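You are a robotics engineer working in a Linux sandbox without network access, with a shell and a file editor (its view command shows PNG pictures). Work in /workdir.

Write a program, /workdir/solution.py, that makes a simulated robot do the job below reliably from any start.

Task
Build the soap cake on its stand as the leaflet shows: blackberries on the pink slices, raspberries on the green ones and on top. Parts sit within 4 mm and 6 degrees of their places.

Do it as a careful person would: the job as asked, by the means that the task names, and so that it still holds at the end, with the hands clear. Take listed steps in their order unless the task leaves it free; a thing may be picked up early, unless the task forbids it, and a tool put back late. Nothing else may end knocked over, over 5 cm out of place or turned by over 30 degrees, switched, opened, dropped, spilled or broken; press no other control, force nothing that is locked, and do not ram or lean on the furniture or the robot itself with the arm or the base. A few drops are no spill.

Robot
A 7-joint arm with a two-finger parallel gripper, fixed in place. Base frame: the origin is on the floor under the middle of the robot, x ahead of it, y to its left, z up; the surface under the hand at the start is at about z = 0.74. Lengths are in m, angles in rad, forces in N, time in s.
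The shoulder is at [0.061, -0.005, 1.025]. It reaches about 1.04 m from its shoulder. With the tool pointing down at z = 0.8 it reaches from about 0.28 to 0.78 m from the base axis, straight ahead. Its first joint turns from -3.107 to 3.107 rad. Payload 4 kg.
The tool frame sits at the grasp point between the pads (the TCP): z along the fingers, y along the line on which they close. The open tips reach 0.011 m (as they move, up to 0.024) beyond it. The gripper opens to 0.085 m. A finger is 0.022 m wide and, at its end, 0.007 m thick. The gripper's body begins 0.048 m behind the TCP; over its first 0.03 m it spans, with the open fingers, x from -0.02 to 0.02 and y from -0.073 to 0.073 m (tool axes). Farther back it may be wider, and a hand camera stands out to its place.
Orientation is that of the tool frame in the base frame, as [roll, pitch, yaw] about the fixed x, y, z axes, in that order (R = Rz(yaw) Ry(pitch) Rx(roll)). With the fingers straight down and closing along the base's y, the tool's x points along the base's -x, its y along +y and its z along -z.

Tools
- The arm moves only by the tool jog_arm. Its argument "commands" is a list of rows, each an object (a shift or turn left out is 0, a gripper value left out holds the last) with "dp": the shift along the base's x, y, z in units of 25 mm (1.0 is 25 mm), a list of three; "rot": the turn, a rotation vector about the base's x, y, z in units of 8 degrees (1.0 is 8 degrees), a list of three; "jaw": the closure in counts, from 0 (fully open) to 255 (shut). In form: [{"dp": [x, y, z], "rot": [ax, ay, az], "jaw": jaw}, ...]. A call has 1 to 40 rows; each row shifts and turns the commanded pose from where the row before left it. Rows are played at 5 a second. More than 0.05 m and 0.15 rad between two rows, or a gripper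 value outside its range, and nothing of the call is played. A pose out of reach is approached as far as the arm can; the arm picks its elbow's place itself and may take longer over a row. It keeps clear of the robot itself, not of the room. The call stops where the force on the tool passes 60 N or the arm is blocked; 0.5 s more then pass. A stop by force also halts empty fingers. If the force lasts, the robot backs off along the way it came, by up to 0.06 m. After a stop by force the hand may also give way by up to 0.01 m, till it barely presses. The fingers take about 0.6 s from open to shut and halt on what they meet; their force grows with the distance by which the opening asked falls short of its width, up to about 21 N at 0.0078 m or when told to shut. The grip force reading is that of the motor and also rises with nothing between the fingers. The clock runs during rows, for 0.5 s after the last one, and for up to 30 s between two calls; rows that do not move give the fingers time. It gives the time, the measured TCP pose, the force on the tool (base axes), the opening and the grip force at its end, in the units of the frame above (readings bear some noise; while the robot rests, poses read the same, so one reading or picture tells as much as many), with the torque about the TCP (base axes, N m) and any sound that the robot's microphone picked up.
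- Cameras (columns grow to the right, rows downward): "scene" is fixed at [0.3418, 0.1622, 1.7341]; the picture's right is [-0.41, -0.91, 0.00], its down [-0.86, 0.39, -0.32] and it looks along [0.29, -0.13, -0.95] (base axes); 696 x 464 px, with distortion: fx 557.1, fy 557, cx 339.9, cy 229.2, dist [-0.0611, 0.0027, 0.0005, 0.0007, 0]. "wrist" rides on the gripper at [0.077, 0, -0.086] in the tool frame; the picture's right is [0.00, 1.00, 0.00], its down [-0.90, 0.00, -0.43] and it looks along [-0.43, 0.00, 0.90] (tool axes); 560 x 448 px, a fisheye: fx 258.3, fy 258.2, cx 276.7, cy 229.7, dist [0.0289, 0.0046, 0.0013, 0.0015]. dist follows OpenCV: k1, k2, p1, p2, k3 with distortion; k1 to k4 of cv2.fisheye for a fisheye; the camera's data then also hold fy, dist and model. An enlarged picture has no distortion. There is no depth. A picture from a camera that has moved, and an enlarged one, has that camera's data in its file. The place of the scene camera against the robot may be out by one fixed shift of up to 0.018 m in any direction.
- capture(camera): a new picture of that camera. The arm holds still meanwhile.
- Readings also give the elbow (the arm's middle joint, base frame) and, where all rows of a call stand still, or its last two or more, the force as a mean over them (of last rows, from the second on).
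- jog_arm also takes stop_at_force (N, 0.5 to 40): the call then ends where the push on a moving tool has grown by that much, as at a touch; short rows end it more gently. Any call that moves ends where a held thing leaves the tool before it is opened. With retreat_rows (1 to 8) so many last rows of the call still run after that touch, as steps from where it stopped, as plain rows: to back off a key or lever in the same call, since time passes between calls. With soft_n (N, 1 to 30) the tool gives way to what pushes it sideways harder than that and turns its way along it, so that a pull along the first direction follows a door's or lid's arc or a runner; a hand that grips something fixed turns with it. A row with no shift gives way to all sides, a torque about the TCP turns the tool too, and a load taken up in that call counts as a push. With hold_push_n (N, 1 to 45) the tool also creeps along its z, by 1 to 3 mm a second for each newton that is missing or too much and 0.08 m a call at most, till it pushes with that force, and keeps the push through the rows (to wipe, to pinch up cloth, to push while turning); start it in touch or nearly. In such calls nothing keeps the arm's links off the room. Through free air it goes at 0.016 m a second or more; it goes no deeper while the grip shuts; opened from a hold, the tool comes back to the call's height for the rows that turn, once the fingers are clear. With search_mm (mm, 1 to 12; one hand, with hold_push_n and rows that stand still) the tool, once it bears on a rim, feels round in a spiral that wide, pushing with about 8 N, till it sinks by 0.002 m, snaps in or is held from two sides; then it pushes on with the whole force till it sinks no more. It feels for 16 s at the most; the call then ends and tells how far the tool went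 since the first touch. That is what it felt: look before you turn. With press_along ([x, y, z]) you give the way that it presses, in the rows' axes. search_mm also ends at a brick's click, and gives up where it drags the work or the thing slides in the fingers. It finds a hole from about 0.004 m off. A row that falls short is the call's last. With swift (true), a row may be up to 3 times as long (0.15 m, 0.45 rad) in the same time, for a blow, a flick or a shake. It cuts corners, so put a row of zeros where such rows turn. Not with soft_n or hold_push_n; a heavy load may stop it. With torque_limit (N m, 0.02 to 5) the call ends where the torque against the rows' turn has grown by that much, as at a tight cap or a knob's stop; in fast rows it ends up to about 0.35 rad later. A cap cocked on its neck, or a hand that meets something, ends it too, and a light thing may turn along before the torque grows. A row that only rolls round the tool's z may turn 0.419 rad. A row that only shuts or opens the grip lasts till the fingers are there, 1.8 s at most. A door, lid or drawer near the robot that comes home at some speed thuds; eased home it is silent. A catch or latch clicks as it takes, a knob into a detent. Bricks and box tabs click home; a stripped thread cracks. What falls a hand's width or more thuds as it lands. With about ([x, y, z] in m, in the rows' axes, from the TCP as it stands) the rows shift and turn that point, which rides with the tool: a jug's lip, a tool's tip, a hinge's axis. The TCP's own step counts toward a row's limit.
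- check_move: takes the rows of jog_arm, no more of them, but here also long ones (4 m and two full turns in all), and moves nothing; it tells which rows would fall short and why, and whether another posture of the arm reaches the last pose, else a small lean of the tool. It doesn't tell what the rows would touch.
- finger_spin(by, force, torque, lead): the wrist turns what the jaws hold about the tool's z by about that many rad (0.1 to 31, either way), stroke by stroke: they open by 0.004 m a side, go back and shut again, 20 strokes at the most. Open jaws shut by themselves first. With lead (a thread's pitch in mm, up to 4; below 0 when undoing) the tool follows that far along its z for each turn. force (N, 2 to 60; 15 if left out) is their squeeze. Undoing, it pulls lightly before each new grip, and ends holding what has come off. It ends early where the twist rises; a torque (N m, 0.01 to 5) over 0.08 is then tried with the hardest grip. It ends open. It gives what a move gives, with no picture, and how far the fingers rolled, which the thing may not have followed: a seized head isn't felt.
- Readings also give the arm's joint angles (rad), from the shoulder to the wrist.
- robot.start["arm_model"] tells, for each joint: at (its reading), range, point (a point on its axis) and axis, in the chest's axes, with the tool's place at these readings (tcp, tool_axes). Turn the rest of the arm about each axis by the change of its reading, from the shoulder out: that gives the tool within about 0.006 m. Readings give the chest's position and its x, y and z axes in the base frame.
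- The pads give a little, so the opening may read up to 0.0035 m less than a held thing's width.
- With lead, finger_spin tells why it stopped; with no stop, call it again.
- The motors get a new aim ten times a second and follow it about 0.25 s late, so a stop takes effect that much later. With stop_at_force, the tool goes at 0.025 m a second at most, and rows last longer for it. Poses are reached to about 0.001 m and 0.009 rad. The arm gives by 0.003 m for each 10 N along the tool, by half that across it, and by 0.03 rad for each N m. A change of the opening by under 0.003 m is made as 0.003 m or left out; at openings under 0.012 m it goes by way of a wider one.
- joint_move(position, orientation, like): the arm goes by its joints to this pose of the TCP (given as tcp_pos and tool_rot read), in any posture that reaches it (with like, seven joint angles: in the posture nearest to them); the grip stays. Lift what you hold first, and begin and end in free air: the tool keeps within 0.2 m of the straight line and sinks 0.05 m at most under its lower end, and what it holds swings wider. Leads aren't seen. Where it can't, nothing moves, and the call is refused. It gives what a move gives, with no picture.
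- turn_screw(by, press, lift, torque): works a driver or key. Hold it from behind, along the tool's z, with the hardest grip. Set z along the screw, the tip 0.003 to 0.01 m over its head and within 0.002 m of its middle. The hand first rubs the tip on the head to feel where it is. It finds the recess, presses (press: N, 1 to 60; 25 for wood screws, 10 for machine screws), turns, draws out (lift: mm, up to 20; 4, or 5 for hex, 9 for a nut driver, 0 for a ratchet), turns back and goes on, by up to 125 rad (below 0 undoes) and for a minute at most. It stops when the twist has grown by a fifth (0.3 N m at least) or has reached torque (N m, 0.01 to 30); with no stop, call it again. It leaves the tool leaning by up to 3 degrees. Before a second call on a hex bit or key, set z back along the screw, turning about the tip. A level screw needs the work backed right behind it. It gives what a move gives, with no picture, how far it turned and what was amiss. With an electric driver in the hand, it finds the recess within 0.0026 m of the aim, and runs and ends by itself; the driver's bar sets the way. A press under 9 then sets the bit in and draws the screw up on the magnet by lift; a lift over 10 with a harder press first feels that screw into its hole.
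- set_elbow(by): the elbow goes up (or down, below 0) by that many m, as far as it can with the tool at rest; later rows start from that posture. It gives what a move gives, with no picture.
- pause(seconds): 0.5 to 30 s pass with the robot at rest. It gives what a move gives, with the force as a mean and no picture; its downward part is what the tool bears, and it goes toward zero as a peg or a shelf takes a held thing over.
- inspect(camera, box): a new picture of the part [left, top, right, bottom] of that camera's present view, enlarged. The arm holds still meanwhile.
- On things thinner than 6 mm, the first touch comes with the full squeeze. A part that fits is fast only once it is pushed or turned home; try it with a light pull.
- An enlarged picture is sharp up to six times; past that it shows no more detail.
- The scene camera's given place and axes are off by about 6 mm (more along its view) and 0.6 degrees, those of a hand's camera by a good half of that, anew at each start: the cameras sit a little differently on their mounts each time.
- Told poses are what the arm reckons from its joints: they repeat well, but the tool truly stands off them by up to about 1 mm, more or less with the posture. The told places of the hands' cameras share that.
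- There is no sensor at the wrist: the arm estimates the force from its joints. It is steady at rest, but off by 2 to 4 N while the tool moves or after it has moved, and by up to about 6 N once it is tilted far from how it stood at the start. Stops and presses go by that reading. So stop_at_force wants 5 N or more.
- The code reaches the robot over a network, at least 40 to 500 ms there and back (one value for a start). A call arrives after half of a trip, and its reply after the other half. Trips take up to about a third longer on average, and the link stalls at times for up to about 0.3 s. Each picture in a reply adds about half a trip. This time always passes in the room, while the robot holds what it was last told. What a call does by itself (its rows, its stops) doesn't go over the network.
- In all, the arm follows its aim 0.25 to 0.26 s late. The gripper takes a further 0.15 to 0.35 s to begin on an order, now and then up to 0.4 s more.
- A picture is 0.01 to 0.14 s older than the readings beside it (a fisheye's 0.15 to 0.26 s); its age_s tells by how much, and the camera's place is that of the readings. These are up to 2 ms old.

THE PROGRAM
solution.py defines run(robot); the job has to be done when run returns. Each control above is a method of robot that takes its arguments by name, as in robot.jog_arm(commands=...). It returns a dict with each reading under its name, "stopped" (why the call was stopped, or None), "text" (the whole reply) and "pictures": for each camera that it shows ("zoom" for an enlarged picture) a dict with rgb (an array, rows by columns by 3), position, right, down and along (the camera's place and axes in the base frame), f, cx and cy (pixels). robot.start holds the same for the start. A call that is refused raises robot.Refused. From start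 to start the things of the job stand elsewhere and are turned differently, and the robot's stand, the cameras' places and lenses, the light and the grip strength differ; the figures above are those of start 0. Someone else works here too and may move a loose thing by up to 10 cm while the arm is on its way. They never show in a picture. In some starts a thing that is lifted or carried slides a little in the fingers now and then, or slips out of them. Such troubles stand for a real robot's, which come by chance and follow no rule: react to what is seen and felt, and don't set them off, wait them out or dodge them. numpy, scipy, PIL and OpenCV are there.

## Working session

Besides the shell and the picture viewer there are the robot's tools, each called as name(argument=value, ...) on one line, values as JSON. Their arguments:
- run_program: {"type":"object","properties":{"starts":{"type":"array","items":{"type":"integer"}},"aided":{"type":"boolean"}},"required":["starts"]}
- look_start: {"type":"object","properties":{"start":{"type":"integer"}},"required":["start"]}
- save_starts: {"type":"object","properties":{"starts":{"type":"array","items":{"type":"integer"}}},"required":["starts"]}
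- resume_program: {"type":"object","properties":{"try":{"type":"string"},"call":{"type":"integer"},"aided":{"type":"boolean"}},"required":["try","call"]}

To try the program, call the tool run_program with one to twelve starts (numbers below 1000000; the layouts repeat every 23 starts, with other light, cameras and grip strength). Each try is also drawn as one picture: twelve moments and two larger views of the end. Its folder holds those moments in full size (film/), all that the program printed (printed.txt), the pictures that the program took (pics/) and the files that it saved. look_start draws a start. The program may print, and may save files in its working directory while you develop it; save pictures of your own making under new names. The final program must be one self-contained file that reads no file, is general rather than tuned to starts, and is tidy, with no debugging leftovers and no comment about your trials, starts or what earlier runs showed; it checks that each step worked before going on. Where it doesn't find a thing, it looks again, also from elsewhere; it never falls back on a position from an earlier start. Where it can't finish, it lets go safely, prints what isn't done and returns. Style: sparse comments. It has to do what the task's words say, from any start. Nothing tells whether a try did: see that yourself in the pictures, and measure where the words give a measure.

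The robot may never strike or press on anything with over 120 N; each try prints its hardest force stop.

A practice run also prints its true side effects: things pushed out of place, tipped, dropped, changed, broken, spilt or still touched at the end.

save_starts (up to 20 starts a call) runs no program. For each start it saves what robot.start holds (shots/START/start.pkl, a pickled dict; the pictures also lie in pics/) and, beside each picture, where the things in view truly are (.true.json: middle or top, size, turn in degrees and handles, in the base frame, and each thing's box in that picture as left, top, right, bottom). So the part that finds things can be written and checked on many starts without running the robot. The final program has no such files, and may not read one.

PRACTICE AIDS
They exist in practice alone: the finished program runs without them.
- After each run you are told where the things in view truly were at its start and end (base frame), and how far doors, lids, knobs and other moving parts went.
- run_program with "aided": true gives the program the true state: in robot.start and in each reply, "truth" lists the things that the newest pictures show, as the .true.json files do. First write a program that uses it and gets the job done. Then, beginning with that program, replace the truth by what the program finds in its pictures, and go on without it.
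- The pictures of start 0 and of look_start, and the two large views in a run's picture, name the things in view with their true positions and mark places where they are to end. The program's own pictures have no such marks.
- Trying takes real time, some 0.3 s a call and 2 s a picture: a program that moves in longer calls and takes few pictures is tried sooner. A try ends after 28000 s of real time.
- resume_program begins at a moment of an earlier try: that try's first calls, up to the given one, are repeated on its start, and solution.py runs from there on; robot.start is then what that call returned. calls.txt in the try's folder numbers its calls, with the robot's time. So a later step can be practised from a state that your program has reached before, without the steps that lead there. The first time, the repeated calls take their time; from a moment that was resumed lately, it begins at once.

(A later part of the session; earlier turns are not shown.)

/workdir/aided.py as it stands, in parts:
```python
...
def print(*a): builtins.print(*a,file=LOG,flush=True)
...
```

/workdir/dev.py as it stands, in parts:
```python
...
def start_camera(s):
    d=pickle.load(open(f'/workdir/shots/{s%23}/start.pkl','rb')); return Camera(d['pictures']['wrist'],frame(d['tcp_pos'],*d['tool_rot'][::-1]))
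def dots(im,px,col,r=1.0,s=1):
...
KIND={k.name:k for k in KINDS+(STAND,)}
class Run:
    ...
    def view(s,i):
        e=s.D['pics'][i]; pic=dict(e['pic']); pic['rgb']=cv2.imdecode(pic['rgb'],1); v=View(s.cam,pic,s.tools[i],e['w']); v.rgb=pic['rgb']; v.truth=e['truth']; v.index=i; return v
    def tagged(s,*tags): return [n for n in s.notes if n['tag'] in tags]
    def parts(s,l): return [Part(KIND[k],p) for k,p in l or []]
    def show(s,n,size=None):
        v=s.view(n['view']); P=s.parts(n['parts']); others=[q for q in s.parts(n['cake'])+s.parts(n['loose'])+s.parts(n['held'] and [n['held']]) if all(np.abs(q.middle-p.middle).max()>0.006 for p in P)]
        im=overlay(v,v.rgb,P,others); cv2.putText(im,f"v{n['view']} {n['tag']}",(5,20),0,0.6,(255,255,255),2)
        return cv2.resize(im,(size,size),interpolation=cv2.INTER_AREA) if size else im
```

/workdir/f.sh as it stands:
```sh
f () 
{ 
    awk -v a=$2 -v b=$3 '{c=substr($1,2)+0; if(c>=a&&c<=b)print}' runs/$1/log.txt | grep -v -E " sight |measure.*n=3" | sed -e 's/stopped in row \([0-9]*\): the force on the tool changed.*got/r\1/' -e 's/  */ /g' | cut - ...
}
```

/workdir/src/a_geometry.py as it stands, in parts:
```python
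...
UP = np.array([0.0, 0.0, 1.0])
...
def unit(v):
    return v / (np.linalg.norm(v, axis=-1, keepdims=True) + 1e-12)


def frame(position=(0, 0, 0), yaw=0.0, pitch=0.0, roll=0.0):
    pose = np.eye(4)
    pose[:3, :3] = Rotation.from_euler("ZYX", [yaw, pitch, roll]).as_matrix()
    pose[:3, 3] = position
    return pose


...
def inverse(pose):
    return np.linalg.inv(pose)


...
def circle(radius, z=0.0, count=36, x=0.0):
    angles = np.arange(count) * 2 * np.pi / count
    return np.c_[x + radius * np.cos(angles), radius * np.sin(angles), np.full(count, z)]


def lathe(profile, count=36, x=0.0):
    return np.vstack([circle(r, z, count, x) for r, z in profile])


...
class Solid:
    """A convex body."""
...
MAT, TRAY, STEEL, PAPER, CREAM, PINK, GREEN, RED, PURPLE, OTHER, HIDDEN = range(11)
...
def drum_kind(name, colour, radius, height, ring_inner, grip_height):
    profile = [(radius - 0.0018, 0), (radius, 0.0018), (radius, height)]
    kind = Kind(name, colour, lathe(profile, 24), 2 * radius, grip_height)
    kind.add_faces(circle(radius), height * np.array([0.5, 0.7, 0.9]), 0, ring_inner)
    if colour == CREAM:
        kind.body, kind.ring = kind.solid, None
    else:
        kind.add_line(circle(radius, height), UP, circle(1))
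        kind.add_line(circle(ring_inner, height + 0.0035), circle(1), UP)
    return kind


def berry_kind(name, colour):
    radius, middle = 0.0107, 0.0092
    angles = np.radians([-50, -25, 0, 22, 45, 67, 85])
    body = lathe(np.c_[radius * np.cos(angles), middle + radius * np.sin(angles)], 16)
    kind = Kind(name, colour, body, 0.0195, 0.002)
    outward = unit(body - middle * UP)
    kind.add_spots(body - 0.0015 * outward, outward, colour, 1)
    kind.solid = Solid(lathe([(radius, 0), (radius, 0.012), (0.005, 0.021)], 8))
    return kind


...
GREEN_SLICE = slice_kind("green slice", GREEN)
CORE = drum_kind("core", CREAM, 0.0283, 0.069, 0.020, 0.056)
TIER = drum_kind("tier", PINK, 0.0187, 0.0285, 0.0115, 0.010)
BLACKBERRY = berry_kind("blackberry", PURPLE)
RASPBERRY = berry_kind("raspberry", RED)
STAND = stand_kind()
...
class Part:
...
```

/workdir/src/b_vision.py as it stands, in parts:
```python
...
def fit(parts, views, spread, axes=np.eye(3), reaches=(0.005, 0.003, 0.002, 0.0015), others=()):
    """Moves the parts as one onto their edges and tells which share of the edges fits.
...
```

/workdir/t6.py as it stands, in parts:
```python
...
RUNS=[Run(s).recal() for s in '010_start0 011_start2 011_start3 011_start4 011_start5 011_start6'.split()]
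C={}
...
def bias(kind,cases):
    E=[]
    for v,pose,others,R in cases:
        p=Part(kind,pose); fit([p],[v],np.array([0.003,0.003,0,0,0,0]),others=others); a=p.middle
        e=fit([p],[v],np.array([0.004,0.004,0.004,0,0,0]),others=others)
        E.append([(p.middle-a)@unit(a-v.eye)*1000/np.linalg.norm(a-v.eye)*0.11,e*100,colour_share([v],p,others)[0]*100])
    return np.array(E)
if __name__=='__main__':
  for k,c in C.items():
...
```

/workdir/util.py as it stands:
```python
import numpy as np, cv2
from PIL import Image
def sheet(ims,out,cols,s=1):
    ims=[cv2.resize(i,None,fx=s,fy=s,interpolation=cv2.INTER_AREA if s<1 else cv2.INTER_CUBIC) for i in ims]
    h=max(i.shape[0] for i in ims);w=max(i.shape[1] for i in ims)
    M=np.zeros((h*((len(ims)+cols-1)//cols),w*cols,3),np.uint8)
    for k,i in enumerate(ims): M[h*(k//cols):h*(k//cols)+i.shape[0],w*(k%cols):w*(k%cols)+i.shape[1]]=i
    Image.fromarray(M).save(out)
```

View /workdir/tmp/a.png

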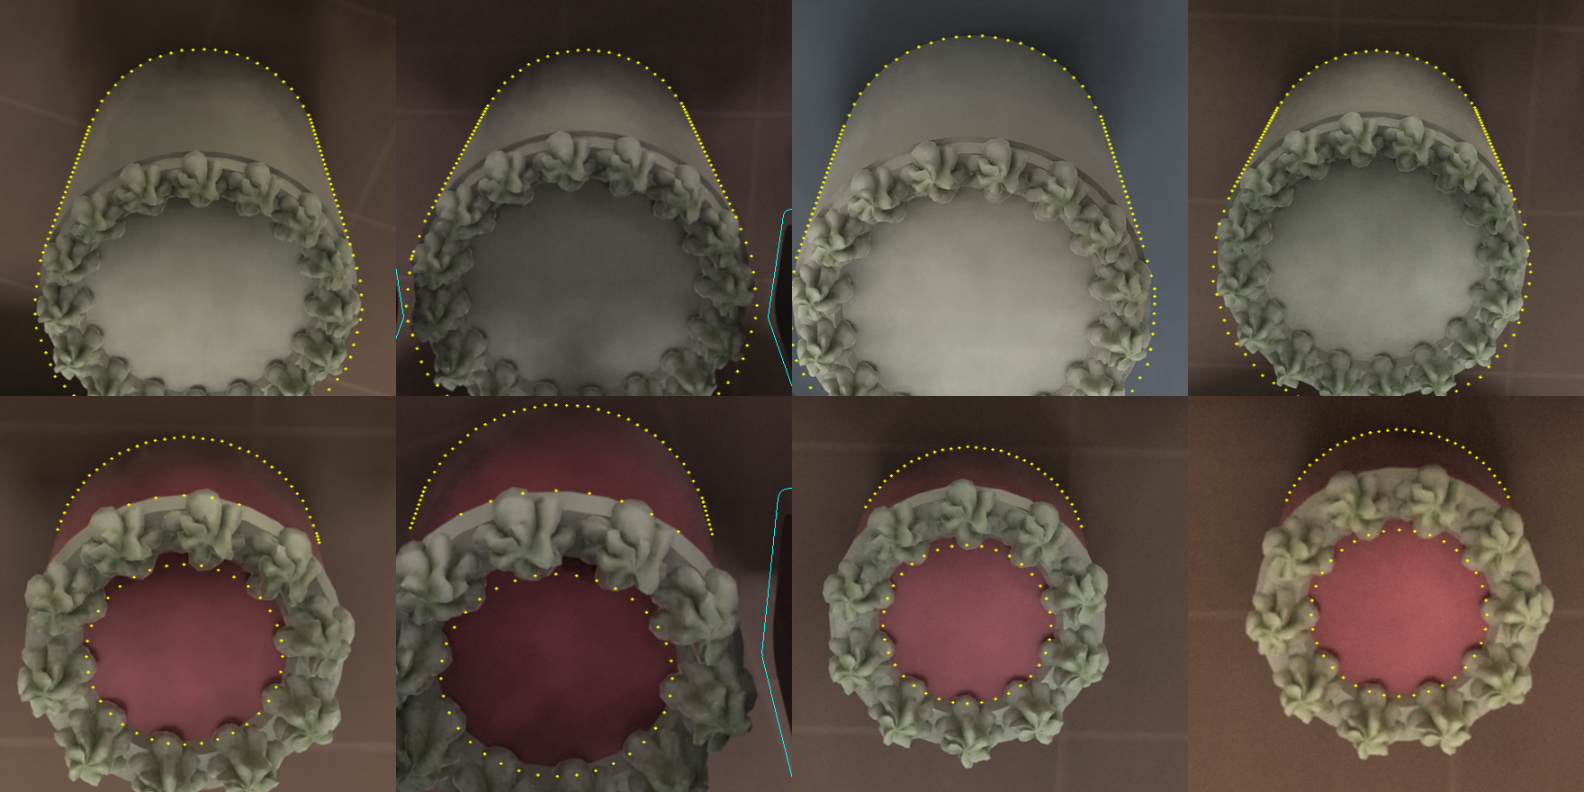

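```bash
cd /workdir && cat > t7.py <<'E'
from t6 import *
H={};M={}
for R in RUNS:
    last=None
    for i,n in enumerate(R.notes):
        if n['tag']=='sight': last=n
        if n['tag']=='gripped' and last: tool=[m for m in R.notes[:i] if m['tag']=='call'][-1]['reply']; tool=frame(tool['tcp_pos'],*tool['tool_rot'][::-1]); g=(last,tool)
        if n['tag']=='held' and n['parts'][0][0] in C and last and n['view']>last['view']+(R is RUNS[0]):
            H.setdefault(n['parts'][0][0],[]).append((R.view(g[0]['view']),g[0]['parts'][0][1],g[1],R.view(n['view']),R.parts(n['cake']))); last=None
        if n['tag']=='measure' and n['values']['n']==3 and n['parts'][0][0] in C:
            k=n['parts'][0][0]; cake=R.parts(n['cake']); me=min([q for q in cake if q.kind.name==k],key=lambda q:np.linalg.norm(q.pose-n['parts'][0][1]))
            if sum(m[3] is R for m in M.get(k,[]))<2: M.setdefault(k,[]).append(([R.view(n['view']+j) for j in range(3)],me.pose,[q for q in cake if q is not me],R))
def report(kind,name):
    k=name; E=bias(kind,C[k]); h=[]; m=[]
    for v0,pose,tool,v,others in H[k][:12]:
        p=Part(kind,pose); fit([p],[v0],np.array([0.003,0.003,0,0,0,0])); p.pose=v.tool@inverse(tool)@p.pose; a=p.middle; s=unit(a-v.eye); y=v.tool[:3,1]; ax=np.array([unit(np.cross(y,s)),y,s])
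        fit([p],[v],np.array([0.004,0.001,0.004,0,0,0]),ax.T,others=others); h.append(ax@(p.middle-a)*1000)
    for V,pose,others,R in M.get(k,[]):
        p=Part(kind,pose); fit([p],V,np.array([0.003]*3+[0,0,0]),others=others); m.append((p.pose-pose)[2,3]*1000)
    h=np.array(h); print(f'sight {E[:,0].mean():.1f}±{E[:,0].std():.1f} e{E[:,1].mean():.0f} held perp',h[:,0],'depth',h[:,2],'placed z',np.array(m))
def core(r=0.0283,ro=0.0278,z1=0.004,rt=0.025,zt=0.007,h=0.069):
    k=drum_kind('core',CREAM,r,h,0.020,0.056); k.body=Solid(lathe([(r-0.0018,0),(r,0.0018),(r,h),(ro,h+z1),(rt,h+zt)],24)); return k
def tier(r=0.0187,h=0.0285,ri=0.0115,zi=0.0035):
    k=drum_kind('tier',PINK,r,h,ri,0.01); k.lines[36:,2]=h+zi; return k
def berry(name,col,radius=0.0107,middle=0.0092):
    angles = np.radians([-50, -25, 0, 22, 45, 67, 85]); k=KIND[name]
    k.body=Solid(lathe(np.c_[radius * np.cos(angles), middle + radius * np.sin(angles)], 16)); return k
if __name__=='__main__':
  for kw in ({},dict(ro=0.0268,rt=0.024,zt=0.006),dict(r=0.028,ro=0.0268,rt=0.024,zt=0.006),dict(r=0.028,ro=0.0268,rt=0.024,zt=0.006,h=0.068)): print(kw,end=' '); report(core(**kw),'core')
  for kw in ({},dict(r=0.0185),dict(r=0.0185,h=0.028),dict(r=0.0185,h=0.028,zi=0.002),dict(r=0.0185,h=0.028,zi=0.002,ri=0.0112)): print(kw,end=' '); report(tier(**kw),'tier')
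  for n,c in (('blackberry',PURPLE),('raspberry',RED)):
    for kw in ({},dict(radius=0.011,middle=0.0095),dict(radius=0.011,middle=0.0105)): print(kw,end=' '); report(berry(n,c,**kw),n)
E
python t7.py
```

```text
{} sight 1.6±0.2 e92 held perp [ 0.1  1.   0.   0.6  1.3  0.9  1.1 -0.6  0.7  0.1  0.7 -0.3] depth [ 2.   2.1 -1.3 -0.5  1.   1.1  1.8  0.4  1.  -0.8  1.9 -0.5] placed z [-2.7 -2.8 -2.7 -2.6 -2.8 -3.6 -2.8 -2.5 -3.7 -3.3]
{'ro': 0.0268, 'rt': 0.024, 'zt': 0.006} sight 1.0±0.3 e94 held perp [-0.3  0.1 -0.6 -0.2  1.1  0.6  0.3 -1.1  0.6 -0.5  0.6 -0.9] depth [ 0.9 -0.3 -2.7 -2.   0.4  0.3 -0.4 -1.   0.7 -2.4  1.6 -2.3] placed z [-0.4 -0.4 -1.2 -0.8 -1.3 -1.6 -0.8 -0.6 -1.9 -1.5]
{'r': 0.028, 'ro': 0.0268, 'rt': 0.024, 'zt': 0.006} sight 0.1±0.3 e94 held perp [-0.6 -0.  -1.  -0.7  0.5  0.3  0.4 -1.4  0.3 -0.9  0.2 -1.7] depth [ 0.2 -0.5 -3.1 -2.5 -1.1 -0.3 -0.5 -1.6 -0.2 -2.9  0.3 -2.8] placed z [-0.1 -0.  -0.4  0.  -0.3 -0.6 -0.4 -0.2 -1.7 -0.7]
{'r': 0.028, 'ro': 0.0268, 'rt': 0.024, 'zt': 0.006, 'h': 0.068} sight -0.3±0.2 e94 held perp [-1.  -0.2 -0.5 -1.1  0.5 -0.1 -0.2 -1.4  0.4 -1.2  0.2 -1.5] depth [-1.  -1.3 -1.9 -3.2 -1.1 -1.4 -2.1 -2.7  0.1 -3.7  0.2 -3.8] placed z [ 0.6  1.3  0.5  1.   0.2  0.5  0.5  0.6 -0.5  0.2]
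{} sight 1.4±0.6 e93 held perp [-0.1  0.5 -0.2 -2.4  0.4  0.8  0.7  0.6] depth [4.  2.8 1.9 0.5 3.8 2.2 2.1 3.4] placed z [-2.6 -2.4 -2.8 -2.8 -3.1 -3.1 -2.5]
{'r': 0.0185} sight 0.7±0.6 e95 held perp [-0.3  0.3 -0.3 -2.5  0.3  0.7  0.6  0.4] depth [3.2 2.1 1.3 0.  3.4 1.7 1.5 2.7] placed z [-2.7 -2.6 -2.8 -3.1 -3.4 -3.3 -2.6]
{'r': 0.0185, 'h': 0.028} sight 0.3±0.6 e95 held perp [-0.5  0.1 -0.4 -2.7  0.1  0.5  0.4  0.3] depth [ 2.4  1.3  0.6 -0.9  2.5  0.9  0.8  1.9] placed z [-2.2 -2.1 -2.3 -2.6 -2.9 -2.8 -2.1]
{'r': 0.0185, 'h': 0.028, 'zi': 0.002} sight -1.0±0.4 e95 held perp [-0.8 -0.2 -0.8 -3.3 -0.4  0.1  0.1  0. ] depth [ 0.1 -0.6 -1.6 -3.7  0.  -1.7 -1.2 -0.3] placed z [-1.4 -1.3 -1.5 -1.9 -2.1 -1.9 -1.3]
{'r': 0.0185, 'h': 0.028, 'zi': 0.002, 'ri': 0.0112} sight -1.2±0.4 e94 held perp [-0.8 -0.3 -0.8 -3.3 -0.5  0.  -0.1 -0.1] depth [-0.3 -1.  -2.3 -4.3 -0.6 -2.4 -1.7 -1. ] placed z [-0.5 -0.6 -0.9 -1.1 -1.2 -1.1 -0.8]
{} sight -3.4±1.1 e97 held perp [-0.1 -0.5 -1.  -1.  -1.6 -0.9  0.5  0.3] depth [-1.6  0.9  5.8  3.6 -2.  -1.8 -0.6  4.8] placed z [-0.1  0.1]
{'radius': 0.011, 'middle': 0.0095} sight -0.8±1.0 e97 held perp [-0.   0.  -0.9 -1.3 -1.2 -0.2  0.8  0.4] depth [-1.   3.4  7.7  1.5  0.5 -0.1  1.6  4.8] placed z [-1.1 -1.1]
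{'radius': 0.011, 'middle': 0.0105} sight -0.1±1.1 e97 held perp [-0.1  0.  -0.9 -1.3 -1.1 -0.2  0.8  0.7] depth [0.  3.3 8.1 2.1 1.1 0.7 2.3 5.4] placed z [-2.1 -2.1]
{} sight -3.9±0.7 e99 held perp [ 0.   0.1 -0.4 -0.2 -0.1 -0.7  0.5  1.4 -0.2] depth [-2.6 -1.6 -0.2 -2.5  1.2 -4.6 -5.8 -3.7 -4.8] placed z [-0.7 -0.1]
{'radius': 0.011, 'middle': 0.0095} sight -1.2±0.7 e99 held perp [ 0.2  0.4 -0.1  0.   0.3 -0.4  0.4  1.7 -0.3] depth [-0.1  1.3  1.6  0.7  3.2 -1.8 -2.8 -0.5 -2.5] placed z [-2.  -1.1]
{'radius': 0.011, 'middle': 0.0105} sight -0.6±0.8 e99 held perp [ 0.2  0.4  0.  -0.   0.4 -0.4  0.3  1.7 -0.3] depth [ 0.8  2.   2.4  1.5  4.  -1.1 -1.7  0.4 -1.6] placed z [-3.  -2.1]
```

```bash
cd /workdir && python - <<'E'
p='/workdir/src/a_geometry.py'; s=open(p).read()
s=s.replace('''        kind.body, kind.ring = kind.solid, None
''','''        profile += [(radius - 0.0012, height + 0.004), (radius - 0.004, height + 0.006)]
        kind.body, kind.ring = Solid(lathe(profile, 24)), None
''')
s=s.replace("circle(ring_inner, height + 0.0035), circle(1), UP)","circle(ring_inner, height + 0.002), circle(1), UP)")
s=s.replace('CREAM, 0.0283, 0.069','CREAM, 0.0281, 0.069').replace('0.0187, 0.0285, 0.0115','0.0187, 0.028, 0.0112').replace('radius, middle = 0.0107, 0.0092','radius, middle = 0.011, 0.009')
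open(p,'w').write(s)
E
python - <<'E'
from dev import *
ims=[]
for r in ('011_start4','011_start5'):
    R=Run(r); n=R.tagged('search')[0]
    for m in R.tagged('search'):
        if m['call']<R.tagged('locate')[0]['call']: n=m
    ims.append(R.show(n,400))
    n=R.tagged('locate')[0]
    for j in range(3): ims.append(R.show(dict(n,view=n['view']+j),400))
sheet(ims,'tmp/a.png',4)
E
source f.sh; f 011_start4 262 306
```

```text
c265 gripped opening=0.0523 slack=[0.0 -0.6 0.0] lean=0
c266 STOP jog_arm stopped in row 4: the held thing left the tool; the commanded pose is now the measured one [0.4894, -0.1606, 0.8551] [0.9, 0.4, -0.2
c266 surprise why=the green slice slipped out of the fingers
c276 cake v67 stand [555.9, 26.7, 766.6] edges=0.92 shift=[-0.0 0.6 0.3]
c280 search v70 tier [735.0, -53.6, 757.7] kind=green slice lacks=True
c282 search v71 tier [735.0, -53.6, 757.7] kind=green slice lacks=True
c294 locate v72 green slice [491.6, -169.1, 770.2] match=0.59 tilt=7.21
c305 locate v75 green slice [492.0, -176.5, 771.9] match=0.95 tilt=0.33
```

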